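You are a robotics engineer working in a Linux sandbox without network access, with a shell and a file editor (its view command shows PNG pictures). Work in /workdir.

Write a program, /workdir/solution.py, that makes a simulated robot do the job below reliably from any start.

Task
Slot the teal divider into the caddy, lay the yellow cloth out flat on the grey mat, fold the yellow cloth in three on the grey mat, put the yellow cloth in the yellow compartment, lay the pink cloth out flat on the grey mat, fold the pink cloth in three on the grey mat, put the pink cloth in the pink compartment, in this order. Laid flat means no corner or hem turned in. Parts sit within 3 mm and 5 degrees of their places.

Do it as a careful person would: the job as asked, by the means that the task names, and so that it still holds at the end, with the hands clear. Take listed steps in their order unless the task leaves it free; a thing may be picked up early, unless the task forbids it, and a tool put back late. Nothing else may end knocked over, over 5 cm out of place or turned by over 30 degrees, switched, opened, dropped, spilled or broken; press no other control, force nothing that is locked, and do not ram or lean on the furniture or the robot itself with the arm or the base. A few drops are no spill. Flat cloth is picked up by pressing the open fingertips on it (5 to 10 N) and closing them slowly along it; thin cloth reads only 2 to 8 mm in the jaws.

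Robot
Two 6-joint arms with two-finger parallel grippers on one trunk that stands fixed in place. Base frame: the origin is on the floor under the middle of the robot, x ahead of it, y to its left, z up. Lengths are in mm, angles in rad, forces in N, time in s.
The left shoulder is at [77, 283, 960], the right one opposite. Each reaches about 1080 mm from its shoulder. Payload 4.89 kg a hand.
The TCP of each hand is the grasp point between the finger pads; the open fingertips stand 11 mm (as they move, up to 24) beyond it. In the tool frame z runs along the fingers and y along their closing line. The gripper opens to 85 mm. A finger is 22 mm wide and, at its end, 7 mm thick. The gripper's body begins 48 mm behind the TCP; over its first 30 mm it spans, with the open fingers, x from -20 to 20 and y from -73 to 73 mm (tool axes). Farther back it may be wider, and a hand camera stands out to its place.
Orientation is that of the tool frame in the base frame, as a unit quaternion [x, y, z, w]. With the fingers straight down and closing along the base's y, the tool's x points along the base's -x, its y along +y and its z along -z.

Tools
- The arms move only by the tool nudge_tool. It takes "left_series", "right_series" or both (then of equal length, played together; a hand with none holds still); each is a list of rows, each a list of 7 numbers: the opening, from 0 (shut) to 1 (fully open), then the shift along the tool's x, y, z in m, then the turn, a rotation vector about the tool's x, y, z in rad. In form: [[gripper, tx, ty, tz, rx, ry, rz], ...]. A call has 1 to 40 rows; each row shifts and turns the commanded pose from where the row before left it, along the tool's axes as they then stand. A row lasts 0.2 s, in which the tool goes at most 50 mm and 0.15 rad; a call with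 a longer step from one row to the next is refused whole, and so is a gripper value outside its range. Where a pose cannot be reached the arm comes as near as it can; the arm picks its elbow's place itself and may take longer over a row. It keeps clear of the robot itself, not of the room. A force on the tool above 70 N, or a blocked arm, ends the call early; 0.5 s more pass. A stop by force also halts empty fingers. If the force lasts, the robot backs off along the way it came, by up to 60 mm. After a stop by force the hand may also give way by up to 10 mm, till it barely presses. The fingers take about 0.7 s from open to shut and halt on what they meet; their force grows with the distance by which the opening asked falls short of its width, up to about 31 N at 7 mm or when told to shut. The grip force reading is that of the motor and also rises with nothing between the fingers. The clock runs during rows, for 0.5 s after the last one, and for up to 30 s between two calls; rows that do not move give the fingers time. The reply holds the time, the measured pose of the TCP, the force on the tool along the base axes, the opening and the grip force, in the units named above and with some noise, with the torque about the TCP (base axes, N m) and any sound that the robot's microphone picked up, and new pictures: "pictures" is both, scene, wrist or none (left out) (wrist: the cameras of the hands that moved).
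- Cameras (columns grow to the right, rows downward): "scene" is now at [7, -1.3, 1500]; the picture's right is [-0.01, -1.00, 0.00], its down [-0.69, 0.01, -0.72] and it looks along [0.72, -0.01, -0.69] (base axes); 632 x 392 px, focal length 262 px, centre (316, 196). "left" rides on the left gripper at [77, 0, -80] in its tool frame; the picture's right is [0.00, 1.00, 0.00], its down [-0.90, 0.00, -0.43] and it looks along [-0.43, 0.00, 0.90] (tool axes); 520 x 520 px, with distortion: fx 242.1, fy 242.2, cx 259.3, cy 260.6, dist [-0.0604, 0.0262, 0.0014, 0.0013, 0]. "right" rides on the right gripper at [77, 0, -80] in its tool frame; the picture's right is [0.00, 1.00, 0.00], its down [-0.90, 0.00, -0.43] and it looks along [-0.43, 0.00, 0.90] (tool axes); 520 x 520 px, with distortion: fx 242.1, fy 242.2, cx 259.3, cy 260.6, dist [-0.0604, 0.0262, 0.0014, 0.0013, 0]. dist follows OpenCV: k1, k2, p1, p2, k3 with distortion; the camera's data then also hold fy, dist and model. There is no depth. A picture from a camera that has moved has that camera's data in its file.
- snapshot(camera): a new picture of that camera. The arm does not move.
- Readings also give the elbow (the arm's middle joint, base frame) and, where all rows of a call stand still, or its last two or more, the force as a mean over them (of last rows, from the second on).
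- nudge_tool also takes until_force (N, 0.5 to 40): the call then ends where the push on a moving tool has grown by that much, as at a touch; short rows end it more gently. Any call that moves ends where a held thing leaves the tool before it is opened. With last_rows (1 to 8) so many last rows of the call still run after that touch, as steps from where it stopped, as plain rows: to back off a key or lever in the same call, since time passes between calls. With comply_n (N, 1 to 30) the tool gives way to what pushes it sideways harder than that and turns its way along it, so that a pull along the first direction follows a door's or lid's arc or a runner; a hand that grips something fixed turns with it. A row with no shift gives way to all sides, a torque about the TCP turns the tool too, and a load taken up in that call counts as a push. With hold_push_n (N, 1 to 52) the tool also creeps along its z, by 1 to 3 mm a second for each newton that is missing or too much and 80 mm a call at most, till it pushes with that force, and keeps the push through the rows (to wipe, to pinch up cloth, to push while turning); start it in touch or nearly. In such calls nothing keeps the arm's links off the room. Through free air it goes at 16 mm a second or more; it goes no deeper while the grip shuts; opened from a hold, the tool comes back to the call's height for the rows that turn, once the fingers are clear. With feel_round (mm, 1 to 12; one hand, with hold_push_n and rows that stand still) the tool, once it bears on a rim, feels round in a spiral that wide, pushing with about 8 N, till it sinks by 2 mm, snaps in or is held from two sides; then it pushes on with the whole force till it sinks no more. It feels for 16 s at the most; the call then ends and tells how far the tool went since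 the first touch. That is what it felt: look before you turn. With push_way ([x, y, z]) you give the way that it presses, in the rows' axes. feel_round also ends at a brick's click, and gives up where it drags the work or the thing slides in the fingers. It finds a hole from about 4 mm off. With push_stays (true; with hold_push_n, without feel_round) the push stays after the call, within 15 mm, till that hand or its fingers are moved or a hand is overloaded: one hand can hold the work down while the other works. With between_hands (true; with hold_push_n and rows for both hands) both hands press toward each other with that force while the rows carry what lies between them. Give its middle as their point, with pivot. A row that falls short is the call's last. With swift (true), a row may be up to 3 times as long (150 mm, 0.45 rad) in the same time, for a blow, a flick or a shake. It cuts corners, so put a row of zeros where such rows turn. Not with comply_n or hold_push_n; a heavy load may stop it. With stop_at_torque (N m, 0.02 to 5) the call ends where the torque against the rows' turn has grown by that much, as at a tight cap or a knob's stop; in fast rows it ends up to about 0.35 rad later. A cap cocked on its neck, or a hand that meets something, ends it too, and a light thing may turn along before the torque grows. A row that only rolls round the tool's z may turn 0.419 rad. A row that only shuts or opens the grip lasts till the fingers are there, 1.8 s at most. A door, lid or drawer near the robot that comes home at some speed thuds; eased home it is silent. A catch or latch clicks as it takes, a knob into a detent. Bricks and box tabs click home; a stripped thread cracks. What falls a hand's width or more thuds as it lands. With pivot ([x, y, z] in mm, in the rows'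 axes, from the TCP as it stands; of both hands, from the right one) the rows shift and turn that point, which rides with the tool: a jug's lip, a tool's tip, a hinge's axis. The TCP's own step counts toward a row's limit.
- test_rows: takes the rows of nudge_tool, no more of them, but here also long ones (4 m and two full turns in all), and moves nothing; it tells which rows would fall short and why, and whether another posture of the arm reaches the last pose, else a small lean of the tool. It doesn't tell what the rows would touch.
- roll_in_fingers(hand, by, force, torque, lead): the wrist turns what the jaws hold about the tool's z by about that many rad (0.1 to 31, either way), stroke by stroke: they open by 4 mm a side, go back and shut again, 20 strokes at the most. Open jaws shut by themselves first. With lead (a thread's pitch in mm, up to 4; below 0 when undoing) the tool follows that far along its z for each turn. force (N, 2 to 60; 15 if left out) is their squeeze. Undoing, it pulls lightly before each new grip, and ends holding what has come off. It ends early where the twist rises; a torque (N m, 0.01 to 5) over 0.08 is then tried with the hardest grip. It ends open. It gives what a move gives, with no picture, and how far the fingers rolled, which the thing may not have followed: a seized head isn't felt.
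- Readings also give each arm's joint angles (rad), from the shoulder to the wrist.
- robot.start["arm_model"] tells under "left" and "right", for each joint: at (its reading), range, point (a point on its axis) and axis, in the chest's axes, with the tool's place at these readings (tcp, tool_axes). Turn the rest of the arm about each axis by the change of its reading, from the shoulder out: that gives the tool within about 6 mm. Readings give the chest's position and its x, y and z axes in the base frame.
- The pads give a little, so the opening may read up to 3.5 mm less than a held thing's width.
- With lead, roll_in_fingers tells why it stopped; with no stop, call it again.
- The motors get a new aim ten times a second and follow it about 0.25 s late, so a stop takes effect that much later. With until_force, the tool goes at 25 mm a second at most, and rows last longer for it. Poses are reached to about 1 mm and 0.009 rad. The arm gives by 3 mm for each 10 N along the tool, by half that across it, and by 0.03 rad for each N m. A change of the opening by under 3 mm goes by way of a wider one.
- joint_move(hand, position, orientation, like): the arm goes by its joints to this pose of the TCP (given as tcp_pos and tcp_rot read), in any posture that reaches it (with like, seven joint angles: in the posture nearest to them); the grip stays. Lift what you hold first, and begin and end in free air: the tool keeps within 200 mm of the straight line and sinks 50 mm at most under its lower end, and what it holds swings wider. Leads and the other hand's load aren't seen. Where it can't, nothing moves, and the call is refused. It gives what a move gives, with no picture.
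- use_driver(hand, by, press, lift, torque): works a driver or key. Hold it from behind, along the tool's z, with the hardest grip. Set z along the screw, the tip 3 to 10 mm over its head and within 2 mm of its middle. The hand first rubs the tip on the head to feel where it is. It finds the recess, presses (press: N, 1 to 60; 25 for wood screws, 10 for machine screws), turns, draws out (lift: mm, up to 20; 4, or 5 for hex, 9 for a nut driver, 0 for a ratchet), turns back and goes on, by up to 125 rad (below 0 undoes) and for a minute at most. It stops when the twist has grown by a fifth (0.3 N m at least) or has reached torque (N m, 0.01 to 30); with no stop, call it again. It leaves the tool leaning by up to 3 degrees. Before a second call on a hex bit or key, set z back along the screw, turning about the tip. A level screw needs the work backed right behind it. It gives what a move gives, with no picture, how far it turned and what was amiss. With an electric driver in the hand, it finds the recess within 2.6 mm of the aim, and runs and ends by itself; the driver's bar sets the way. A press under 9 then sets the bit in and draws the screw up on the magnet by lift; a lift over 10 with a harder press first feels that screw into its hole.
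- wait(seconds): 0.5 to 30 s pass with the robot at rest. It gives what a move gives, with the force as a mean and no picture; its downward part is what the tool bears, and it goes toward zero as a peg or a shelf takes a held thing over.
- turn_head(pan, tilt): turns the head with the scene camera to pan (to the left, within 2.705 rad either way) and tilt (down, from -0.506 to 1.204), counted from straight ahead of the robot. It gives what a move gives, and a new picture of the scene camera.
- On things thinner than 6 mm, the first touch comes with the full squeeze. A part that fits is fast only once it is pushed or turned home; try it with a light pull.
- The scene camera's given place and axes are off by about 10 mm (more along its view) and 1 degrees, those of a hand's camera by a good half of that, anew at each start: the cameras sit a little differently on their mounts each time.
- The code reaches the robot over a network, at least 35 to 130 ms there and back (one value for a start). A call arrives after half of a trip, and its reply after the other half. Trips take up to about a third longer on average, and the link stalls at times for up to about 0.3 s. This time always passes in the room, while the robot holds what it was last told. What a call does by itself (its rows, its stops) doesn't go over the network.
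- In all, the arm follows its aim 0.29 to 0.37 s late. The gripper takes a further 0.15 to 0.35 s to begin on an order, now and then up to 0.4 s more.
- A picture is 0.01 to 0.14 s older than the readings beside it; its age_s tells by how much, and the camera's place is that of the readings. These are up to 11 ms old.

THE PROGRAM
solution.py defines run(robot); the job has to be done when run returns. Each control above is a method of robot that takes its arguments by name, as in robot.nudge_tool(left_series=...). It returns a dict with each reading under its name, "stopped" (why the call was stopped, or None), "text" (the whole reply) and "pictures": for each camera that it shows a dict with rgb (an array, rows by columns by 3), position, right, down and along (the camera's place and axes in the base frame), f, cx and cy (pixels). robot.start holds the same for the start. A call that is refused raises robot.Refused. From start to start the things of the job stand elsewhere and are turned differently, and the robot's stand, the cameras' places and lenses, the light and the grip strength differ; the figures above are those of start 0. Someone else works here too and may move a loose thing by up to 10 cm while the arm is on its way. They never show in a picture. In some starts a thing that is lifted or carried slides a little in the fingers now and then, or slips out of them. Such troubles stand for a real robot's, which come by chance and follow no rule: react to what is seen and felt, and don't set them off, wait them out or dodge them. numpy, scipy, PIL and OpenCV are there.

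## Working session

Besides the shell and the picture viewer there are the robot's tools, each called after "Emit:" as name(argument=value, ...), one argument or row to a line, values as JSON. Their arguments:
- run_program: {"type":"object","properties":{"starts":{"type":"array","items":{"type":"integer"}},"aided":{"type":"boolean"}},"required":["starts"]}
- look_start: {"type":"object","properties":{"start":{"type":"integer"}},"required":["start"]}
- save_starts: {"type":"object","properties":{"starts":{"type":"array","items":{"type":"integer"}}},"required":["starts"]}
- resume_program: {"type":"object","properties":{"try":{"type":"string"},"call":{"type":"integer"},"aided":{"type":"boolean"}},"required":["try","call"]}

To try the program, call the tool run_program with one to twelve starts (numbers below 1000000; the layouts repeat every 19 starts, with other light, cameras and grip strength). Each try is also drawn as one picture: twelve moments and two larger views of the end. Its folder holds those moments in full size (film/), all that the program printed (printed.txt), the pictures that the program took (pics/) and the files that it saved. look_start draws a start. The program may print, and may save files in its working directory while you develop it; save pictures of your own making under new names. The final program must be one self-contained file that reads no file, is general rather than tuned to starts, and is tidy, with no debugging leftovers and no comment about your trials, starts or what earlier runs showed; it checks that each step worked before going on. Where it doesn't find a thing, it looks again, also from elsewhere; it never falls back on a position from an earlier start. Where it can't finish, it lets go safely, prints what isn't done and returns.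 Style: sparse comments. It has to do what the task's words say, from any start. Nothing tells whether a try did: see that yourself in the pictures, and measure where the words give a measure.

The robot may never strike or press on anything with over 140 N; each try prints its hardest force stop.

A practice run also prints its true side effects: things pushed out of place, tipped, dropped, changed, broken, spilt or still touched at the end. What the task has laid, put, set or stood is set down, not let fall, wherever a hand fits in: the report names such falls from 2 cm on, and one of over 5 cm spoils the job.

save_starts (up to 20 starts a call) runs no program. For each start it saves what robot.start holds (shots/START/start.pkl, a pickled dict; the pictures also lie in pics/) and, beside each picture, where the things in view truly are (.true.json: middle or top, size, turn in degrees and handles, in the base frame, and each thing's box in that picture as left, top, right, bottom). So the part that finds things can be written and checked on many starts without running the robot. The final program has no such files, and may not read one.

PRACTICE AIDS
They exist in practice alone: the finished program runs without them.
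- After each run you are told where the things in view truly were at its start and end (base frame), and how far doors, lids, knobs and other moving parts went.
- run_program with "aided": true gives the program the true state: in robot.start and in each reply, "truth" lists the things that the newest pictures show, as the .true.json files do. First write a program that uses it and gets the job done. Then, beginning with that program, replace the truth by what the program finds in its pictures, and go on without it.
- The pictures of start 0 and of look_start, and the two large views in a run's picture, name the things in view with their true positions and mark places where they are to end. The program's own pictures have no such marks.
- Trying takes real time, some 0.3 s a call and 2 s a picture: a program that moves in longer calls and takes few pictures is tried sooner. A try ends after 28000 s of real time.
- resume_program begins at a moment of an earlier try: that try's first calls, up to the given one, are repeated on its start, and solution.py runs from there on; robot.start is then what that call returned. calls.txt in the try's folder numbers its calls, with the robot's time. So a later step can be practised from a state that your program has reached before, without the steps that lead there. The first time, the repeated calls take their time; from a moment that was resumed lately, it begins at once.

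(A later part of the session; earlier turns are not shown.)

```bash
cd /workdir && ls -la . dev runs && cat dev/p1_vision.py
```

```text
.:
total 64
drwxr-xr-x  8 agent agent  4096 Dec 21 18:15 .
drwxr-xr-x 22 root  root   4096 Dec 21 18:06 ..
drwxr-xr-x  2 agent agent  4096 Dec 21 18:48 dev
drwxr-xr-x  2 agent agent  4096 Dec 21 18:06 pics
drwxr-xr-x 14 agent agent  4096 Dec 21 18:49 runs
drwxr-xr-x 21 agent agent  4096 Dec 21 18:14 shots
-rw-r--r--  1 agent agent 32335 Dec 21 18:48 solution.py
drwxr-xr-x  3 agent agent  4096 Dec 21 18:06 start0
drwxr-xr-x  2 agent agent  4096 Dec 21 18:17 v

dev:
total 88
drwxr-xr-x 2 agent agent  4096 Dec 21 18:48 .
drwxr-xr-x 8 agent agent  4096 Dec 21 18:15 ..
-rw-r--r-- 1 agent agent  3578 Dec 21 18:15 base.py
-rw-r--r-- 1 agent agent  1444 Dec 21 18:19 cam.py
-rw-r--r-- 1 agent agent   305 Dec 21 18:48 dbg.py
-rw-r--r-- 1 agent agent  1198 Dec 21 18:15 e1.py
-rw-r--r-- 1 agent agent  1483 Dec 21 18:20 e2.py
-rw-r--r-- 1 agent agent  1187 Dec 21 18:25 e3.py
-rw-r--r-- 1 agent agent  1524 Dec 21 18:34 e4.py
-rw-r--r-- 1 agent agent   831 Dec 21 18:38 e5.py
-rw-r--r-- 1 agent agent   336 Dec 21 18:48 e6.py
-rw-r--r-- 1 agent agent   736 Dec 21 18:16 mont.py
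-rw-r--r-- 1 agent agent 13864 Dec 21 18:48 p1_vision.py
-rw-r--r-- 1 agent agent  6912 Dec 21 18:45 p2_motion.py
-rw-r--r-- 1 agent agent 10918 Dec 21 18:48 p3_divider.py
-rw-r--r-- 1 agent agent  1182 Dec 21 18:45 t_board.py

runs:
total 56
drwxr-xr-x 14 agent agent 4096 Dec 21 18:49 .
drwxr-xr-x  8 agent agent 4096 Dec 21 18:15 ..
drwxr-xr-x  4 agent agent 4096 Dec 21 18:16 002_start1
drwxr-xr-x  4 agent agent 4096 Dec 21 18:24 003_start1
drwxr-xr-x  4 agent agent 4096 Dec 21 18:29 004_start1
drwxr-xr-x  4 agent agent 4096 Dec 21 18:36 005_start0
drwxr-xr-x  4 agent agent 4096 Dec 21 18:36 005_start1
drwxr-xr-x  4 agent agent 4096 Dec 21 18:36 005_start12
drwxr-xr-x  4 agent agent 4096 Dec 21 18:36 005_start7
drwxr-xr-x  4 agent agent 4096 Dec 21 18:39 006_start1
drwxr-xr-x  4 agent agent 4096 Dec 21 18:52 007_start0
drwxr-xr-x  4 agent agent 4096 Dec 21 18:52 007_start1
drwxr-xr-x  4 agent agent 4096 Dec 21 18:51 007_start12
drwxr-xr-x  4 agent agent 4096 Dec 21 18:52 007_start2
"""Slots the divider into the caddy, then lays out, folds and stores the two cloths."""
import cv2
import numpy as np
from scipy import ndimage
from scipy.optimize import least_squares
from scipy.spatial.transform import Rotation as Rot

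HANDS = ('left', 'right')
UP = np.array([0.0, 0.0, 1.0])
TABLE_GUESS = 740.0
MAT_SIDE = 328.0
BOARD = np.array([298.0, 5.0, 45.0])


class Failed(Exception):
    pass


def unit(v):
    return np.asarray(v, float) / np.linalg.norm(v)


def heading(deg):
    return np.array([np.cos(np.radians(deg)), np.sin(np.radians(deg)), 0.0])


def bearing(v):
    return float(np.degrees(np.arctan2(v[1], v[0])))


def wrap(deg, period=360.0):
    return (deg + period / 2) % period - period / 2


def at(p, z):
    return np.array([p[0], p[1], z], float)


def left_of(v):
    return np.array([-v[1], v[0], 0.0])


# ---------------------------------------------------------------- pictures

class View:
    """A picture with its camera's pose, corrected by the mount error (turn, shift)."""

    def __init__(self, pic, mount=(0,) * 6, white=(1, 1, 1)):
        self.rgb = np.asarray(pic['rgb'], np.float32) / np.asarray(white, np.float32)
        self.given = Rot.from_matrix(np.array([pic['right'], pic['down'], pic['along']], float).T)
        self.given_pos = np.array(pic['position'], float)
        self.K = np.array([[pic['f'], 0, pic['cx']], [0, pic.get('fy', pic['f']), pic['cy']], [0, 0, 1.0]])
        self.dist = np.array(pic['dist'], float) if pic.get('dist') is not None else np.zeros(5)
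        self.remount(mount)

    def remount(self, mount):
        mount = np.array(mount, float)
        self.R = (self.given * Rot.from_rotvec(mount[:3])).as_matrix()
        self.pos = self.given_pos + self.given.apply(mount[3:])

    def project(self, pts):
        c = (np.asarray(pts, float) - self.pos) @ self.R
        z = np.maximum(c[..., 2], 1e-3)
        x, y = np.clip(c[..., 0] / z, -3, 3), np.clip(c[..., 1] / z, -3, 3)
        k1, k2, p1, p2, k3 = self.dist
        r2 = x * x + y * y
        s = 1 + r2 * (k1 + r2 * (k2 + r2 * k3))
        u = x * s + 2 * p1 * x * y + p2 * (r2 + 2 * x * x)
        v = y * s + p1 * (r2 + 2 * y * y) + 2 * p2 * x * y
        return np.stack([self.K[0, 0] * u + self.K[0, 2], self.K[1, 1] * v + self.K[1, 2]], -1)

    def normalised(self, uv):
        xy = cv2.undistortPoints(np.asarray(uv, float).reshape(-1, 1, 2), self.K, self.dist).reshape(-1, 2)
        return np.c_[xy, np.ones(len(xy))]

    def hit(self, rays, z):
        d = rays @ self.R.T
        return self.pos + d * ((z - self.pos[2]) / d[:, 2:])

    def sample(self, pts):
        uv = self.project(pts).astype(np.float32)
        return cv2.remap(self.rgb, uv[..., 0], uv[..., 1], cv2.INTER_LINEAR)


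class Plan:
    """A view seen from straight above, true to scale at one height."""

    def __init__(self, view, centre, half, z, res=1.0):
        self.origin, self.res, self.z = np.asarray(centre[:2], float) - half, res, z
        n = (2 * np.broadcast_to(half, 2) / res).astype(int)
        self.grid = self.world(np.stack(np.meshgrid(np.arange(n[0]), np.arange(n[1])), -1))
        self.rgb = view.sample(self.grid)

    def world(self, px):
        xy = self.origin + np.asarray(px, float) * self.res
        return np.concatenate([xy, np.full(xy.shape[:-1] + (1,), self.z)], -1)

    def rectangle(self, mask):
        """Centre, long side, short side and bearing of the long side."""
        c, (a, b), deg = cv2.minAreaRect(cv2.findNonZero(mask.astype(np.uint8)))
        if a < b:
            a, b, deg = b, a, deg + 90
        return self.world(c), (a + 1) * self.res, (b + 1) * self.res, wrap(deg, 180)


def tones(rgb):
    """Log red/green, log blue/green and brightness, relative to the table's white."""
    r, g, b = np.moveaxis(rgb + 0.012, -1, 0)
    return np.log(r / g), np.log(b / g), rgb.max(-1)


def coloured(rgb, name):
    red, blue, level = tones(rgb)
    if name == 'yellow':
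        return (blue < -0.45) & (red < 0.1 - 0.18 * blue) & (red > -0.1) & (level > 0.12)
    if name == 'pink':
        return (red > 0.24) & (blue > 0.08) & (blue < red) & (level > 0.12)
    if name == 'teal':
        return (red < -0.33) & (abs(blue - 0.05) < 0.16) & (level > 0.12)
    if name == 'mat':
        return (abs(red + 0.13) < 0.09) & (abs(blue - 0.02) < 0.08) & (level > 0.2) & (level < 0.68)
    raise ValueError(name)


def closed(mask, size):
    return cv2.morphologyEx(mask.astype(np.uint8), cv2.MORPH_CLOSE, np.ones((size, size), np.uint8)) > 0


def blobs(mask, min_area, opening=3):
    mask = cv2.morphologyEx(mask.astype(np.uint8), cv2.MORPH_OPEN, np.ones((opening, opening), np.uint8))
    n, labels, stats, _ = cv2.connectedComponentsWithStats(mask)
    order = sorted(range(1, n), key=lambda i: -stats[i, cv2.CC_STAT_AREA])
    return [labels == i for i in order if stats[i, cv2.CC_STAT_AREA] >= min_area]


def table_white(rgb):
    px = rgb.reshape(-1, 3)
    px = px[(px.min(1) > 0.8 * px.max(1)) & (px.max(1) < 250) & (px.max(1) > 40)]
    level = px.mean(1)
    return np.median(px[level >= np.percentile(level, 70)], 0)


def edge_rays(view, a, b, outward, reach, feature, inside, outside, count=60):
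    """Rays through the edge near the line a-b where `feature` falls most steeply outward."""
    s = np.arange(-reach - 4, reach + 4.01, 0.25)
    base = np.linspace(a, b, count)
    rgb = view.sample(base[:, None] + s[None, :, None] * outward)
    fall = -ndimage.gaussian_filter1d(feature(rgb), 2.5, axis=1, order=1)
    fall[:, :16] = fall[:, -16:] = 0
    is_in, is_out = inside(rgb), outside(rgb)
    found = []
    for i, k in enumerate(fall.argmax(1)):
        if 16 < k < len(s) - 17 and is_in[i, k - 14] and is_out[i, k + 14]:
            w = np.maximum(fall[i, k - 10:k + 11] - 0.35 * fall[i, k], 0)
            found.append(base[i] + outward * (w @ s[k - 10:k + 11]) / w.sum())
    return view.normalised(view.project(np.array(found))) if len(found) > 3 else np.zeros((0, 3))


class Frame:
    """A level frame on the table: u points roughly ahead, v to its left."""

    def __init__(self, centre, yaw):
        self.centre, self.yaw = np.array(centre, float), float(yaw)
        self.u = heading(yaw)
        self.v = left_of(self.u)
        self.z = self.centre[2]

    def point(self, u, v, z=0.0):
        return self.centre + u * self.u + v * self.v + z * UP

    def local(self, p):
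        d = np.asarray(p, float) - self.centre
        return np.stack([d @ self.u, d @ self.v], -1)


def rough_mat(view):
    plan = Plan(view, (750, 0), np.array([450, 600]), TABLE_GUESS, 3.0)
    rgb = cv2.blur(plan.rgb, (3, 3)) / table_white(plan.rgb)
    best = None
    for blob in blobs(coloured(rgb, 'mat'), 0.5 * (MAT_SIDE / 3) ** 2, 7):
        centre, long, short, yaw = plan.rectangle(blob)
        miss = abs(long - MAT_SIDE) + abs(short - MAT_SIDE)
        if miss < 80 and (best is None or miss < best[0]):
            best = miss, Frame(centre, wrap(yaw, 90))


def mat_edges(view, mat, reach):
    def bare(rgb):
        red, blue, level = tones(rgb)
        return (level > 0.5) & (abs(red) < 0.12) & (abs(blue) < 0.12)

    edges = []
    for k in range(4):
        out = heading(mat.yaw + 90 * k)
        mid, run = mat.centre + out * MAT_SIDE / 2, left_of(out) * (MAT_SIDE / 2 - 20)
        edges.append(edge_rays(view, mid - run, mid + run, out, reach,
                               lambda rgb: -rgb[..., 1], lambda rgb: coloured(rgb, 'mat'), bare))
    return edges


def fit_mount(views, mat):
    """The camera's mount error and the mat's pose from the mat's edges in several views."""
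    x = np.r_[np.zeros(6), mat.centre, mat.yaw, MAT_SIDE]
    start = x.copy()
    spread = np.r_[[0.02] * 3, [8.0] * 3, [50.0] * 4, 4.0]
    for reach in (30, 12, 5):
        edges = [mat_edges(v, Frame(x[6:9], x[9]), reach) for v in views]

        def misfit(x):
            r = [(x - start) / spread]
            for view, sides in zip(views, edges):
                view.remount(x[:6])
                for k, rays in enumerate(sides):
                    r.append(((view.hit(rays, x[8]) - x[6:9]) @ heading(x[9] + 90 * k) - x[10] / 2) / 0.4)
            return np.concatenate(r)

        fit = least_squares(misfit, x, loss='soft_l1', x_scale=np.r_[[0.005] * 3, [1.0] * 6, 0.3, 1.0])
        x = fit.x
        r = misfit(x)[len(x):] * 0.4
    good = len(r) > 100 * len(views) and np.median(abs(r)) < 0.6
    return (x[:6], Frame(x[6:9], x[9])) if good else None


def rough_caddy(view, near):
    """The caddy's frame at its floor and the side (+1 left, -1 right) of the yellow compartment."""
    plan = Plan(view, near, np.array([400, 650]), near[2] + 3, 2.5)
    floors = {}
    for name in ('yellow', 'pink'):
        found = [plan.rectangle(b) for b in blobs(closed(coloured(plan.rgb, name), 13), 2000, 5)]
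        floors[name] = [r for r in found if 200 < r[1] < 340 and 70 < r[2] < 145]
    for y in floors['yellow']:
        for p in floors['pink']:
            if 100 < np.linalg.norm(y[0] - p[0]) < 165 and abs(wrap(y[3] - p[3], 180)) < 12:
                frame = Frame((y[0] + p[0]) / 2, y[3] + wrap(p[3] - y[3], 180) / 2)
                return frame, np.sign((y[0] - p[0]) @ frame.v)
    return None


def fit_caddy(view, caddy, yellow_side):
    """Refines the caddy's frame on the inner edges and the ends of its two coloured floors."""
    for reach in (10, 3):
        lines = []
        for name, side, channel in (('yellow', yellow_side, 1), ('pink', -yellow_side, 2)):
            tests = (lambda rgb: rgb[..., channel], lambda rgb: coloured(rgb, name), lambda rgb: rgb.max(-1) > 0.1)
            inner = caddy.point(-125, 7 * side), caddy.point(125, 7 * side)
            lines.append((edge_rays(view, *inner, -side * caddy.v, reach, *tests), 1, side))
            for end in (-1, 1):
                ends = caddy.point(150 * end, 20 * side), caddy.point(150 * end, 100 * side)
                lines.append((edge_rays(view, *ends, end * caddy.u, reach, *tests, 20), 0, end))
        if min(len(rays) for rays, _, _ in lines) < 8:
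            return None
        lines = [(view.hit(rays, caddy.z), axis, sign) for rays, axis, sign in lines]

        def misfit(x):
            frame = Frame(at(x, caddy.z), x[2])
            return np.concatenate([frame.local(pts)[:, axis] * sign - x[3 + axis] for pts, axis, sign in lines])

        fit = least_squares(misfit, np.r_[caddy.centre[:2], caddy.yaw, 150, 7], loss='cauchy', f_scale=0.4)
        caddy = Frame(at(fit.x, caddy.z), fit.x[2])
    log('  fit_caddy', fit.x, np.median(abs(fit.fun)), [len(l[0]) for l in lines])
    return caddy if np.median(abs(fit.fun)) < 0.5 and abs(fit.x[3] - 150) < 6 else None


def board_outline(view, mask):
    teal = view.rgb[..., 1:].mean(-1) - view.rgb[..., 0]
    box = np.ones((7, 7), np.uint8)
    excess = np.where(cv2.dilate(mask.astype(np.uint8), box[:5, :5]), teal - 0.55 * cv2.dilate(teal * mask, box), -0.05)
    big = cv2.resize(excess.astype(np.float32), None, fx=4, fy=4, interpolation=cv2.INTER_LINEAR)
    contours, _ = cv2.findContours((big > 0).astype(np.uint8), cv2.RETR_EXTERNAL, cv2.CHAIN_APPROX_NONE)
    return view.normalised((np.vstack(contours)[::4, 0] + 0.5) / 4 - 0.5)[:, :2] * view.K[0, 0]


def board_corners(view, centre, axes):
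    signs = np.array([[a, b, c] for a in (-1, 1) for b in (-1, 1) for c in (-1, 1)])
    c = (centre + (signs * BOARD / 2) @ axes.T - view.pos) @ view.R
    return c[:, :2] / np.maximum(c[:, 2:], 5.0) * view.K[0, 0]


def outside_hull(points, corners):
    hull = corners[cv2.convexHull(corners.astype(np.float32), returnPoints=False)[:, 0]]
    side = np.roll(hull, -1, 0) - hull
    normal = np.c_[side[:, 1], -side[:, 0]] / np.maximum(np.linalg.norm(side, axis=1, keepdims=True), 1e-9)
    normal *= np.sign(((hull - hull.mean(0)) * normal).sum(1, keepdims=True))
    return ((points[:, None] - hull) * normal).sum(-1).max(1)


def fit_board(view, mask, place, x):
    """Fits the numbers x that `place` turns into the board's centre and axes.

    Returns them and whether the silhouette fits, both ends included. Parts of the outline may be hidden.
    """
    outline = board_outline(view, mask)

    def misfit(x, slack):
        d = outside_hull(outline, board_corners(view, *place(x)))
        return np.where(d > 0, d, slack * np.tanh(d / slack))

    for slack in (8.0, 2.5, 0.8):
        x = least_squares(misfit, x, loss='soft_l1', args=(slack,)).x
    corners = board_corners(view, *place(x))
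    d = outside_hull(outline, corners)
    apart = np.linalg.norm(corners[:, None] - outline, axis=2).min(1).reshape(2, 4)
    return x, bool(np.sort(apart, 1)[:, 1].max() < 4 and np.mean(abs(d) < 1.5) > 0.45 and np.mean(d > 2) < 0.03)


def teal_near(view, point, z, radius):
    """The long teal blob round a point: its pixels and its rough rectangle."""
    plan = Plan(view, point, radius, z, 1.5)
    for blob in blobs(closed(coloured(plan.rgb, 'teal'), 25), 300, 2):
        rect = plan.rectangle(blob)
        if 200 < rect[1] < 400 and rect[2] < 0.4 * rect[1]:
            uv = view.project(plan.grid[blob])
            hull = np.zeros(view.rgb.shape[:2], np.uint8)
            cv2.fillConvexPoly(hull, cv2.convexHull(uv.round().astype(np.int32)), 1)
            return (cv2.dilate(hull, np.ones((5, 5), np.uint8)) > 0) & coloured(view.rgb, 'teal'), rect
    return None


def standing_board(view, near, z, radius):
    """The frame of the upright board, whose middle is at height z, and whether all of it was seen."""
    seen = teal_near(view, near, z, radius)
    if seen is None:
        return None
    mask, (centre, _, _, yaw) = seen
    x, whole = fit_board(view, mask, lambda x: (at(x, z), Rot.from_euler('z', x[2], degrees=True).as_matrix()),
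                         np.r_[centre[:2], yaw])
    return Frame(at(x, z), x[2]), whole
```

```bash
cd /workdir && cat dev/p2_motion.py dev/p3_divider.py dev/dbg.py dev/e6.py
```

```text
# ---------------------------------------------------------------- motion

CAMERA = np.array([77.0, 0.0, -80.0])
SIDE = {'left': 1, 'right': -1}
OTHER = {'left': 'right', 'right': 'left'}


class Pose:
    """TCP position, the bearing the hand's camera faces, the fingertips' lean (degrees) and the opening (mm)."""

    def __init__(self, pos, yaw=0.0, lean=(0, 0, 0), gap=85.0):
        self.pos, self.yaw, self.lean, self.gap = np.array(pos, float), float(yaw), np.array(lean, float), float(gap)

    @property
    def rot(self):
        tip = Rot.from_rotvec(np.radians([self.lean[1], -self.lean[0], 0]))
        return tip * Rot.from_euler('z', self.yaw, degrees=True) * Rot.from_quat([0, 1, 0, 0])

    @staticmethod
    def of(pos, rot, near_yaw, gap):
        z = rot.apply(UP)
        lean = at(z, 0) / max(np.hypot(z[0], z[1]), 1e-9) * np.degrees(np.arccos(np.clip(-z[2], -1, 1)))
        level = Rot.from_rotvec(np.radians([lean[1], -lean[0], 0])).inv() * rot
        return Pose(pos, near_yaw + wrap(bearing(level.apply([-1, 0, 0])) - near_yaw), lean, gap)

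    def but(self, **changes):
        return Pose(**{**vars(self), **changes})

    def moved(self, shift):
        return self.but(pos=self.pos + shift)

    def toward(self, other, t):
        return Pose(**{k: v + (vars(other)[k] - v) * t for k, v in vars(self).items()})


def tip_reach(gap):
    """How far the fingertips stand beyond the TCP at this opening."""
    return float(np.interp(gap, [0, 20, 40, 60, 85], [24.0, 24.0, 22.5, 18.5, 11.0]))


def camera_at(place, yaw, tilt=0.0):
    pose = Pose(place, yaw, -tilt * heading(yaw))
    return pose.moved(-pose.rot.apply(CAMERA))


class Arms:
    def __init__(self, robot):
        self.robot, self.now = robot, dict(robot.start)
        self.aim = {h: Pose((0, 0, 0), gap=85 if self.width(h) > 80 else max(self.width(h) - 8, 0)) for h in HANDS}
        self.aim = {h: self.measured(h) for h in HANDS}
        self.mount = {c: np.zeros(6) for c in (*HANDS, 'scene')}
        self.white = {c: np.ones(3) for c in (*HANDS, 'scene')}
        chest = np.array(robot.start['chest position'])
        self.shoulder = {h: chest + robot.start['arm_model'][h]['point'][0] for h in HANDS}

    def measured(self, h):
        return Pose.of(self.now[h + '_tcp_pos'], Rot.from_quat(self.now[h + '_tcp_rot']), self.aim[h].yaw, self.aim[h].gap)

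    def width(self, h):
        return self.now[h + '_grip_width']

    def force(self, h):
        return np.array(self.now.get(h + '_mean force') or self.now[h + '_contact_force'], float)

    def look(self, camera):
        pic = self.robot.snapshot(camera=camera)['pictures'][camera]
        return View(pic, self.mount[camera], self.white[camera])

    def spare_reach(self, h, pose):
        """How much of the upper and lower arm's length is left at this pose."""
        z = pose.rot.apply(UP)
        wrist = pose.pos - 242 * z - self.shoulder[h]
        ahead = heading(bearing(wrist) + SIDE[h] * np.degrees(np.arcsin(min(134 / np.hypot(*wrist[:2]), 1))))
        wrist = wrist - 100 * unit(np.cross(z, left_of(ahead)))
        return 812 - np.hypot(wrist @ ahead, wrist[2])

    def outward(self, h, pos):
        return unit(at(pos - self.shoulder[h], 0))

    def in_reach(self, h, pose, spare=8.0):
        """The pose, leaning outward as far as it takes to reach it."""
        for extra in range(0, 62, 2):
            leaning = pose.but(lean=pose.lean + extra * self.outward(h, pose.pos))
            if self.spare_reach(h, leaning) >= spare:
                break
        return leaning

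    def go(self, step=45.0, turn=0.14, **kw):
        """Plays the way points given as left= and right= together; other arguments go to nudge_tool."""
        paths = {h: kw.pop(h) for h in HANDS if h in kw}
        paths = {h: p if isinstance(p, list) else [p] for h, p in paths.items()}
        track = {h: [self.aim[h]] for h in paths}
        for i in range(max(map(len, paths.values()))):
            legs = {h: (track[h][-1], p[min(i, len(p) - 1)]) for h, p in paths.items()}
            n = max(max(np.linalg.norm(b.pos - a.pos) / step,
                        np.radians(np.hypot(b.yaw - a.yaw, np.linalg.norm(b.lean - a.lean))) / turn)
                    for a, b in legs.values())
            n = max(int(np.ceil(n - 1e-6)), 1)
            for h, (a, b) in legs.items():
                track[h] += [a.toward(b, (k + 1) / n).but(gap=b.gap) for k in range(n)]
        for first in range(0, len(track[h]) - 1, 40):
            if not self.play({h: t[first:first + 41] for h, t in track.items()}, kw):
                return False
        return True

    def play(self, track, options):
        series = {}
        for h, poses in track.items():
            rots = [p.rot for p in poses]
            series[h + '_series'] = [
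                [float(np.clip(b.gap / 85, 0, 1)), *(ra.inv().apply(b.pos - a.pos) / 1000).tolist(),
                 *(ra.inv() * rb).as_rotvec().tolist()]
                for a, b, ra, rb in zip(poses, poses[1:], rots, rots[1:])]
        self.now = self.robot.nudge_tool(**series, **options)
        arrived = not self.now['stopped']
        for h, poses in track.items():
            pos = np.array(self.now[h + '_tcp_pos'])
            aim = poses[-1]
            if self.now['stopped']:
                fine = [a.toward(b, t / 10).but(gap=b.gap) for a, b in zip(poses, poses[1:]) for t in range(11)]
                aim = min(fine[::-1], key=lambda p: np.linalg.norm(p.pos - pos))
            if 'hold_push_n' in options:
                z = aim.rot.apply(UP)
                aim = aim.moved(z * ((pos - aim.pos) @ z + 0.3 * max(-self.force(h) @ z, 0)))
            self.aim[h] = aim
            real = self.measured(h)
            if (np.linalg.norm(real.pos - aim.pos) > 5 + 0.3 * np.linalg.norm(self.force(h))
                    or (real.rot.inv() * aim.rot).magnitude() > 0.06):
                self.aim[h], arrived = real, False
        return arrived

    def travel(self, **targets):
        """A move through free air, tried again where the arm fell behind or was stopped."""
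        targets = {h: [self.in_reach(h, p) for p in (path if isinstance(path, list) else [path])]
                   for h, path in targets.items()}
        if self.go(**targets):
            return True
        return self.go(step=25.0, **{h: path[-1] for h, path in targets.items()})

    def parking(self, h):
        return Pose((480, 440 * SIDE[h], 1050))

    def rise(self, hands, z):
        low = {h: self.in_reach(h, self.aim[h].but(pos=at(self.aim[h].pos, z))) for h in hands if self.aim[h].pos[2] < z - 5}
        if low:
            self.go(**low)

    def park(self, *hands):
        hands = [h for h in hands if np.linalg.norm(self.aim[h].pos - self.parking(h).pos) > 20]
        if hands:
            self.rise(hands, TABLE_GUESS + 120)
            self.travel(**{h: self.parking(h) for h in hands})


# ---------------------------------------------------------------- the table

class Table:
    """What is known of the work place; measuring the mat also calibrates the hand cameras."""

    def __init__(self, arms):
        self.arms = arms
        self.mats = {}
        self.caddy = self.yellow_side = None
        arms.park(*HANDS)
        rough = self.find_mat()
        for h in HANDS:
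            rough = self.mats[h] = self.calibrate(h, rough)
            if h == 'left':
                arms.park(h)
        self.mat = self.mats['right']

    def head_views(self):
        for pan, tilt in ((0.0, 0.8), (-0.45, 0.75), (0.45, 0.75), (0.0, 0.55)):
            self.arms.robot.turn_head(pan=pan, tilt=tilt)
            yield self.arms.look('scene')

    def hand_views(self, h, places):
        for x, y in places:
            self.arms.travel(**{h: camera_at((x, y, TABLE_GUESS + 400), 0)})
            yield self.arms.look(h)

    def find_mat(self):
        for views in (self.head_views(), self.hand_views('left', ((600, 100), (600, -100)))):
            for view in views:
                mat = rough_mat(view)
                if mat is not None:
                    return mat
        raise Failed('the grey mat was not found')

    def calibrate(self, h, mat):
        arms, s = self.arms, SIDE[h]
        for attempt in range(3):
            arms.white[h], arms.mount[h] = np.ones(3), np.zeros(6)
            arms.travel(**{h: camera_at(mat.point(-50, 0, 300 + 30 * attempt), 0)})
            views = [arms.look(h)]
            mat = rough_mat(views[0]) or mat
            arms.white[h] = table_white(Plan(views[0], mat.centre, 220, mat.z, 3.0).rgb)
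            views[0].rgb /= arms.white[h].astype(np.float32)
            for u, v, z, yaw, tilt in ((0, 40 * s, 280, -80 * s, 0), (-150, 0, 200, 0, -12), (0, -20 * s, 240, 80 * s, 22)):
                arms.travel(**{h: camera_at(mat.point(u, v, z + 30 * attempt), yaw, tilt)})
                views.append(arms.look(h))
            fit = fit_mount(views, mat)
            if fit is not None:
                arms.mount[h] = fit[0]
                log('calib', h, np.degrees(fit[0][:3]), fit[0][3:], fit[1].centre, fit[1].yaw)
                return fit[1]
        raise Failed(f'the {h} camera could not be calibrated on the mat')

    def left_view(self):
        """A picture of the left camera, placed as the right arm measures the table."""
        view, a, b = self.arms.look('left'), self.mats['left'], self.mats['right']
        turn = Rot.from_euler('z', b.yaw - a.yaw, degrees=True).as_matrix()
        view.R, view.pos = turn @ view.R, b.centre + turn @ (view.pos - a.centre)
        return view

    def search(self, finder, places):
        """The first result of `finder` in pictures of the head, then of the right hand."""
        self.arms.park(*HANDS)
        for view in self.head_views():
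            view.rgb /= table_white(Plan(view, self.mat.centre, 260, self.mat.z, 3.0).rgb).astype(np.float32)
            found = finder(view)
            if found is not None:
                return found
        for view in self.hand_views('right', [self.mat.point(u, v)[:2] for u, v in places]):
            found = finder(view)
            if found is not None:
                return found
        return None

    def find_caddy(self):
        found = self.search(lambda view: rough_caddy(view, self.mat.centre), ((-60, -300), (-60, 0), (80, -200)))
        if found is None:
            raise Failed('the caddy was not found')
        self.caddy, self.yellow_side = found

    def measure_caddy(self):
        """Averages two looks from either side of the slot."""
        fits = []
        for attempt in range(7):
            if attempt == 4 and not fits:
                self.find_caddy()
            self.arms.travel(right=camera_at(self.caddy.point(-25, 45 if attempt % 2 else -45, 270), self.caddy.yaw, 15)
                             .but(gap=self.arms.aim['right'].gap))
            view = self.arms.look('right')
            self.caddy, self.yellow_side = rough_caddy(view, self.mat.centre) or (self.caddy, self.yellow_side)
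            fit = fit_caddy(view, self.caddy, self.yellow_side)
            if fit is None:
                continue
            self.caddy = fit
            fits.append(fit)
            if len(fits) > 1 and np.linalg.norm(fit.centre - fits[-2].centre) < 3:
                self.caddy = Frame((fit.centre + fits[-2].centre) / 2, (fit.yaw + fits[-2].yaw) / 2)
                return
        raise Failed('the caddy could not be measured')


# ---------------------------------------------------------------- the divider

class Divider:
    REST_HEIGHT = 26.5  # of the standing board's middle over the mat
    RIM = 35.0

    def __init__(self, table):
        self.table, self.arms = table, table.arms
        self.z = table.mat.z + self.REST_HEIGHT

    def grasp_pose(self, board):
        """Square to the board and near its middle, leaning only as far as the reach asks."""
        options = []
        outward = self.arms.outward('right', board.centre)
        along = board.u * np.sign(board.u @ outward)
        across = board.v * np.sign(board.v @ outward)
        for shift in (0, 15, 30):
            for pitch in (0, 10, 20, 30):
                for roll in range(0, 46):
                    yaw = wrap(bearing(-along)) if pitch else wrap(board.yaw + 90, 180) - 90
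                    rot = (Rot.from_rotvec(np.radians(roll) * np.cross(-UP, across))
                           * Pose((0, 0, 0), yaw, pitch * along).rot)
                    top = board.centre - shift * along + UP * BOARD[2] / 2
                    pose = Pose.of(top + 2 * rot.apply(UP), rot, yaw, 50)
                    if self.arms.spare_reach('right', pose) > 3:
                        options.append((3 * roll + 0.3 * pitch + 0.3 * shift, roll, pose))
                        break
        if not options:
            raise Failed('the divider is out of reach')
        return min(options, key=lambda o: o[0])[1:]

    def find(self):
        def finder(view):
            return standing_board(view, self.table.mat.centre, self.z, 520)

        found = self.table.search(finder, ((100, 0), (100, -250), (100, 150), (-100, 0)))
        if found is None:
            raise Failed('the divider was not found')
        return found[0]

    def pick(self):
        arms = self.arms
        board = self.find()
        for attempt in range(8):
            roll, grasp = self.grasp_pose(board)
            back = -grasp.rot.apply(UP)
            arms.travel(right=grasp.moved(back * (135 + 25 * (attempt % 3))).but(gap=85))
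            seen = standing_board(arms.look('right'), board.centre, self.z, 300)
            log('board', seen and (seen[0].centre, seen[0].yaw, seen[1]), roll, grasp.yaw, grasp.lean)
            if seen is None:
                board = self.find()
                continue
            shift = np.linalg.norm(seen[0].centre - board.centre)
            board = seen[0]
            if not seen[1] or shift > 45:
                continue
            roll, grasp = self.grasp_pose(board)
            back = -grasp.rot.apply(UP)
            arms.go(right=grasp.moved(45 * back))
            seen = self.held_or_standing(arms.look('right'), board)
            if not seen or not arms.go(right=grasp, step=8, until_force=6):
                arms.go(right=arms.aim['right'].moved(100 * back))
                continue
            arms.go(right=[grasp.but(gap=g).moved(0.01 * k * back) for k, g in enumerate((35, 22, 14, 8, 0, 0))])
            log('closed', arms.width('right'), arms.force('right'), arms.now['right_ft_torque'])
            arms.look('right')
            arms.go(right=[grasp.but(gap=0).moved(20 * back)], step=8)
            arms.go(right=[grasp.but(gap=0).moved(70 * back)], step=25)
            log('lifted', arms.width('right'), arms.force('right'), arms.now['right_ft_torque'])
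            upright = Rot.from_euler('z', board.yaw, degrees=True)
            tipped = Rot.align_vectors([grasp.rot.apply([0, 1, 0]), board.u],
                                       [board.v * np.sign(board.v @ grasp.rot.apply([0, 1, 0])), board.u])[0] * upright
            centre = board.centre + (UP - tipped.apply(UP)) * BOARD[2] / 2
            self.hold = grasp.rot.inv().apply(centre - grasp.pos) * [1, 0, 1], grasp.rot.inv() * tipped
            return
        raise Failed('the divider could not be picked up')

    def held_or_standing(self, view, board):
        top = np.array([board.point(u, 0, BOARD[2] / 2) for u in np.linspace(-50, 50, 21)])
        near = np.stack([top + v * board.v for v in np.linspace(-5, 5, 11)])
        return coloured(view.sample(near), 'teal').any(0).mean() > 0.7

    def tool_for(self, centre, yaw):
        """The hand's pose that puts the held board upright at this place."""
        offset, turn = self.hold
        flip = 0 if turn.apply([1, 0, 0])[0] < 0 else 180
        rot = Rot.from_euler('z', yaw + flip, degrees=True) * turn.inv()
        return Pose.of(centre - rot.apply(offset), rot, yaw, 0)

    def measure_hold(self):
        """Shows the board to the left camera, which tells how it sits in the fingers."""
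        arms, mat = self.arms, self.table.mat
        place = mat.point(0, -60, 150)
        arms.travel(right=self.tool_for(place, 0), left=camera_at(place + [0, 265, 150], -90, -30))
        view, tool = self.table.left_view(), arms.measured('right')
        offset, turn = self.hold

        def pose(x):
            rot = tool.rot * Rot.from_euler('y', x[2], degrees=True) * turn
            return tool.pos + tool.rot.apply(offset + [x[0], 0, x[1]]), rot.as_matrix()

        hint = view.project(pose(np.zeros(3))[0])
        found = [b for b in blobs(coloured(view.rgb, 'teal'), 1500)
                 if np.linalg.norm(np.argwhere(b).mean(0)[::-1] - hint) < 70]
        if not found:
            return False
        x, whole = fit_board(view, found[0], pose, np.zeros(3))
        log('hold', offset, x, whole)
        self.hold = offset + [x[0], 0, x[1]], Rot.from_euler('y', x[2], degrees=True) * turn
        return True

    def insert(self):
        arms, caddy = self.arms, self.table.caddy
        seat = self.tool_for(caddy.point(0, 0, BOARD[2] / 2), caddy.yaw)
        arms.go(right=seat.moved(UP * (self.RIM + 35)))
        arms.go(right=seat.moved(UP * (self.RIM + 6)))
        real = arms.measured('right')
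        log('over', real.pos - arms.aim['right'].pos, real.yaw - seat.yaw, real.lean - seat.lean)
        arms.look('right')
        arms.go(right=seat.moved(-4 * UP), step=5, until_force=4)
        real = arms.measured('right')
        log('down', real.pos - seat.pos, real.yaw - seat.yaw, real.lean - seat.lean, arms.force('right'), arms.now['right_ft_torque'])
        if real.pos[2] - seat.pos[2] < 3:
            arms.go(right=[arms.aim['right'].but(gap=30), arms.aim['right'].but(gap=30).moved(80 * UP)])

np.set_printoptions(precision=2, suppress=True, linewidth=220)
_LOG = []
_ARMS = []


def log(*a):
    t = _ARMS[0].now.get('time_s', 0) if _ARMS else 0
    with open('log.txt', 'a') as f:
        print('%6.1f' % t, *[round(float(x), 2) if isinstance(x, (float, np.floating)) else x for x in a], file=f)

def run(robot):
    arms = Arms(robot); _ARMS.append(arms)
    table = Table(arms)
    table.find_caddy()
    d = Divider(table)
    d.pick()
    d.measure_hold()
    arms.park('left')
    table.measure_caddy()
    d.insert()
    arms.travel(right=camera_at(table.caddy.point(-25, 0, 270), table.caddy.yaw, 15))
    arms.look('right')
```

```bash
cd /workdir && for s in 0 1 2 12; do echo == $s; cat runs/007_start$s/log.txt; done; ls runs/007_start1 runs/007_start1/pics; cat runs/007_start1/calls.txt | cut -c1-200 | head -70; cat dev/mont.py dev/cam.py
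```

```text
== 0
  17.1 calib left [0.02 0.21 0.02] [-9.23 -4.72  6.82] [760.5  -25.28 741.33] 0.02
  34.7 calib right [-0.02 -0.3   0.75] [ 3.25 -2.81  1.04] [760.39 -26.57 740.15] -0.18
  46.1 board (array([1021.79, -114.8 ,  766.65]), -68.7923868053937, True) 31 -69.05 [28.95 11.08  0.  ]
  54.9 closed 4.8 [-0.33 -0.07  1.64] [-0.02, 0.01, -0.03]
  57.3 lifted 4.8 [ 0.4 -0.5 -1.4] [0.02, 0.04, -0.02]
  60.4 hold [-0.   0.  20.5] [ 4.04  1.36 -0.2 ] False
  79.8   fit_caddy [ 765.5  -351.5    -0.22  149.09    8.92] 0.11 [60, 17, 18, 60, 20, 13]
== 1
  15.2 calib left [ 0.01 -0.43  0.12] [-1.16 -1.81 -4.06] [659.07 -75.78 740.88] -0.08
  32.4 calib right [-0.09  0.12 -0.13] [-3.55  3.87 14.53] [659.89 -74.45 740.4 ] 0.02
  41.9 board (array([ 905.15, -158.94,  766.9 ]), 78.64620974383347, True) 0 -102.54 [0. 0. 0.]
  49.4 closed 4.8 [-0.07 -0.06 -0.03] [-0.01, 0.02, 0.04]
  51.9 lifted 4.8 [0.2 0.1 0.5] [0.01, 0.0, -0.01]
  55.3 hold [ 0.   0.  20.5] [ 1.52 -3.29  0.03] True
  70.8   fit_caddy [ 665.58 -399.27    0.02  148.64    8.82] 0.12 [60, 13, 10, 50, 20, 19]
  72.2   fit_caddy [ 665.55 -399.48   -0.02  149.03    8.88] 0.09 [60, 17, 19, 58, 20, 12]
  75.1 over [-0.57  0.47 -1.31] 0.11 [-0.03 -0.    0.  ]
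  77.6 down [0.83 0.17 3.29] 0.11 [0.08 0.23 0.  ] [ 0.5 -0.3  0.3] [0.05, 0.0, 0.02]
== 2
  16.3 calib left [-0.24  0.09  0.6 ] [-0.71 -6.05 -0.79] [ 760.73 -124.83  739.87] -0.36
  34.5 calib right [-0.41  0.    0.48] [3.32 4.76 4.74] [ 760.47 -126.    739.73] -0.16
  45.5 board (array([1005.87, -161.54,  766.23]), 88.3616827165711, True) 8 -88.14 [ 7.52 20.12  0.  ]
  54.5 closed 4.7 [-0.02  0.14  0.84] [-0.02, 0.05, 0.01]
  57.0 lifted 4.7 [-1.3  0.3 -0.8] [-0.01, 0.02, -0.02]
  60.4 hold [-7.7  -0.   19.14] [ 1.2  -0.46 -0.22] False
  76.5   fit_caddy [ 766.2  -450.91   -0.15  148.9     8.81] 0.13 [60, 15, 17, 56, 20, 20]
  77.8   fit_caddy [ 765.81 -450.56   -0.11  149.19    8.81] 0.1 [60, 17, 18, 58, 20, 16]
  80.8 over [0.53 0.03 0.09] 0.13 [0.07 0.18 0.  ]
  83.4 down [-0.07  0.13 -3.61] 0.13 [0.07 0.18 0.  ] [-1.1  0.7 -0.3] [-0.03, 0.04, 0.0]
== 12
  17.7 calib left [ 0.08  0.1  -0.13] [ 4.07  2.02 11.6 ] [710.23  74.93 741.02] -0.05
  34.0 calib right [-0.16  0.17  0.07] [ 0.64  0.16 -3.68] [709.09  74.54 740.56] -0.05
  44.9 board (array([956.68,  84.91, 767.06]), -84.31961017939761, True) 21 -79.97 [16.64 31.98  0.  ]
  53.4 closed 4.6 [-0.22  0.16  1.56] [-0.09, 0.04, -0.03]
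  56.8 lifted 4.6 [-0.4  0.  -0.3] [-0.02, -0.01, 0.03]
  60.0 hold [20.5  0.  29.4] [1.9  2.44 0.09] False
runs/007_start1:
calls.txt
film
film.png
log.txt
pics
printed.txt
solution.py

runs/007_start1/pics:
000_left.json
000_left.png
000_right.json
000_right.png
000_scene.json
000_scene.png
002_scene.json
002_scene.png
003_scene.json
003_scene.png
005_left.json
005_left.png
008_left.json
008_left.png
010_left.json
010_left.png
013_left.json
013_left.png
017_right.json
017_right.png
019_right.json
019_right.png
022_right.json
022_right.png
024_right.json
024_right.png
027_scene.json
027_scene.png
028_scene.json
028_scene.png
029_scene.json
029_scene.png
030_scene.json
030_scene.png
032_right.json
032_right.png
035_right.json
035_right.png
039_right.json
039_right.png
044_left.json
044_left.png
048_right.json
048_right.png
050_right.json
050_right.png
052_right.json
052_right.png
054_right.json
054_right.png
057_scene.json
057_scene.png
058_scene.json
058_scene.png
060_right.json
060_right.png
062_right.json
062_right.png
066_right.json
066_right.png
069_right.json
069_right.png
1 1.8 s nudge_tool
2 2.9 s turn_head
3 3.0 s snapshot
4 6.4 s nudge_tool
5 6.5 s snapshot
6 9.3 s nudge_tool
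7 9.3 s snapshot
8 12.3 s nudge_tool
9 12.3 s snapshot
10 15.2 s nudge_tool
11 15.3 s snapshot
12 19.1 s nudge_tool
13 22.7 s nudge_tool
14 22.7 s snapshot
15 25.6 s nudge_tool
16 25.6 s snapshot
17 29.5 s nudge_tool
18 29.5 s snapshot
19 32.4 s nudge_tool
20 32.5 s snapshot
21 35.9 s nudge_tool
22 36.9 s turn_head
23 37.0 s snapshot
24 38.1 s turn_head
25 38.2 s snapshot
26 41.9 s nudge_tool
27 42.0 s snapshot
28 43.5 s nudge_tool
29 43.5 s snapshot
30 46.1 s nudge_tool
31 49.4 s nudge_tool
32 49.4 s snapshot
33 50.8 s nudge_tool
34 51.9 s nudge_tool
35 55.3 s nudge_tool
36 55.4 s snapshot
37 58.8 s nudge_tool
38 61.1 s nudge_tool
39 61.2 s snapshot
40 62.6 s nudge_tool
41 62.6 s snapshot
42 64.0 s nudge_tool
43 64.0 s snapshot
44 65.4 s nudge_tool
45 65.5 s snapshot
46 67.5 s nudge_tool
47 68.5 s turn_head
48 68.6 s snapshot
49 70.8 s nudge_tool
50 70.8 s snapshot
51 72.2 s nudge_tool
52 72.3 s snapshot
53 74.2 s nudge_tool
54 75.1 s nudge_tool
55 75.1 s snapshot
56 77.6 s nudge_tool
57 78.9 s nudge_tool
58 79.0 s snapshot
import sys,glob
from PIL import Image, ImageDraw
def mont(files,out,cols=3,scale=1.0):
    ims=[Image.open(f).convert('RGB') for f in files]
    w=int(max(i.width for i in ims)*scale);h=int(max(i.height for i in ims)*scale)
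    W=Image.new('RGB',(w*min(cols,len(ims)),h*((len(ims)+cols-1)//cols)))
    for k,(i,f) in enumerate(zip(ims,files)):
        i=i.resize((int(i.width*scale),int(i.height*scale)),Image.LANCZOS)
        ImageDraw.Draw(i).text((3,3),f.split('/')[-1] if len(set(x.split('/')[1] for x in files))==1 else f.split('/')[1]+' '+f.split('/')[-1],fill=(255,60,60))
        W.paste(i,((k%cols)*w,(k//cols)*h))
    W.save(out)
if __name__=='__main__':
    mont(sys.argv[4:],sys.argv[1],int(sys.argv[2]),float(sys.argv[3]))
import json, numpy as np, cv2
from PIL import Image
def load(path):
    p=json.load(open(path.replace('.png','.json'))); p['rgb']=np.array(Image.open(path).convert('RGB'))
    for k in ('position','right','down','along'): p[k]=np.array(p[k],float)
    return p
def project(p,X):
    X=np.asarray(X,float); d=X-p['position']
    z=d@p['along']; x=d@p['right']/z; y=d@p['down']/z
    k1,k2,p1,p2,k3=p.get('dist',[0]*5)
    r2=x*x+y*y; s=1+r2*(k1+r2*(k2+r2*k3))
    xd=x*s+2*p1*x*y+p2*(r2+2*x*x); yd=y*s+p1*(r2+2*y*y)+2*p2*x*y
    return np.stack([p['f']*xd+p['cx'],p.get('fy',p['f'])*yd+p['cy']],-1)
def ortho(p,x0,x1,y0,y1,z,res=1.0):
    xs=np.arange(x1,x0,-res); ys=np.arange(y1,y0,-res)
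    X,Y=np.meshgrid(xs,ys,indexing='ij')
    uv=project(p,np.stack([X,Y,np.full_like(X,z)],-1)).astype(np.float32)
    return cv2.remap(p['rgb'],uv[...,0],uv[...,1],cv2.INTER_CUBIC)
def rays(p,uv):
    uv=np.asarray(uv,float).reshape(-1,1,2)
    K=np.array([[p['f'],0,p['cx']],[0,p.get('fy',p['f']),p['cy']],[0,0,1]])
    n=cv2.undistortPoints(uv,K,np.array(p.get('dist',[0]*5),float)).reshape(-1,2)
    d=n[:,:1]*p['right']+n[:,1:]*p['down']+p['along']
    return d/np.linalg.norm(d,axis=1,keepdims=True)
def tri(obs):
    A=0;b=0
    for p,uv in obs:
        d=rays(p,uv)[0]; M=np.eye(3)-np.outer(d,d); A=A+M; b=b+M@p['position']
    return np.linalg.solve(A,b)
def plane(p,uv,z):
    d=rays(p,uv); return p['position']+d*((z-p['position'][2])/d[:,2:])
```

```bash
cd /workdir && P=runs/007_start1/pics && python3 dev/mont.py v/a.png 3 0.9 $P/039_right.png $P/044_left.png $P/048_right.png $P/050_right.png $P/052_right.png $P/060_right.png
```

```text
(no output)
```

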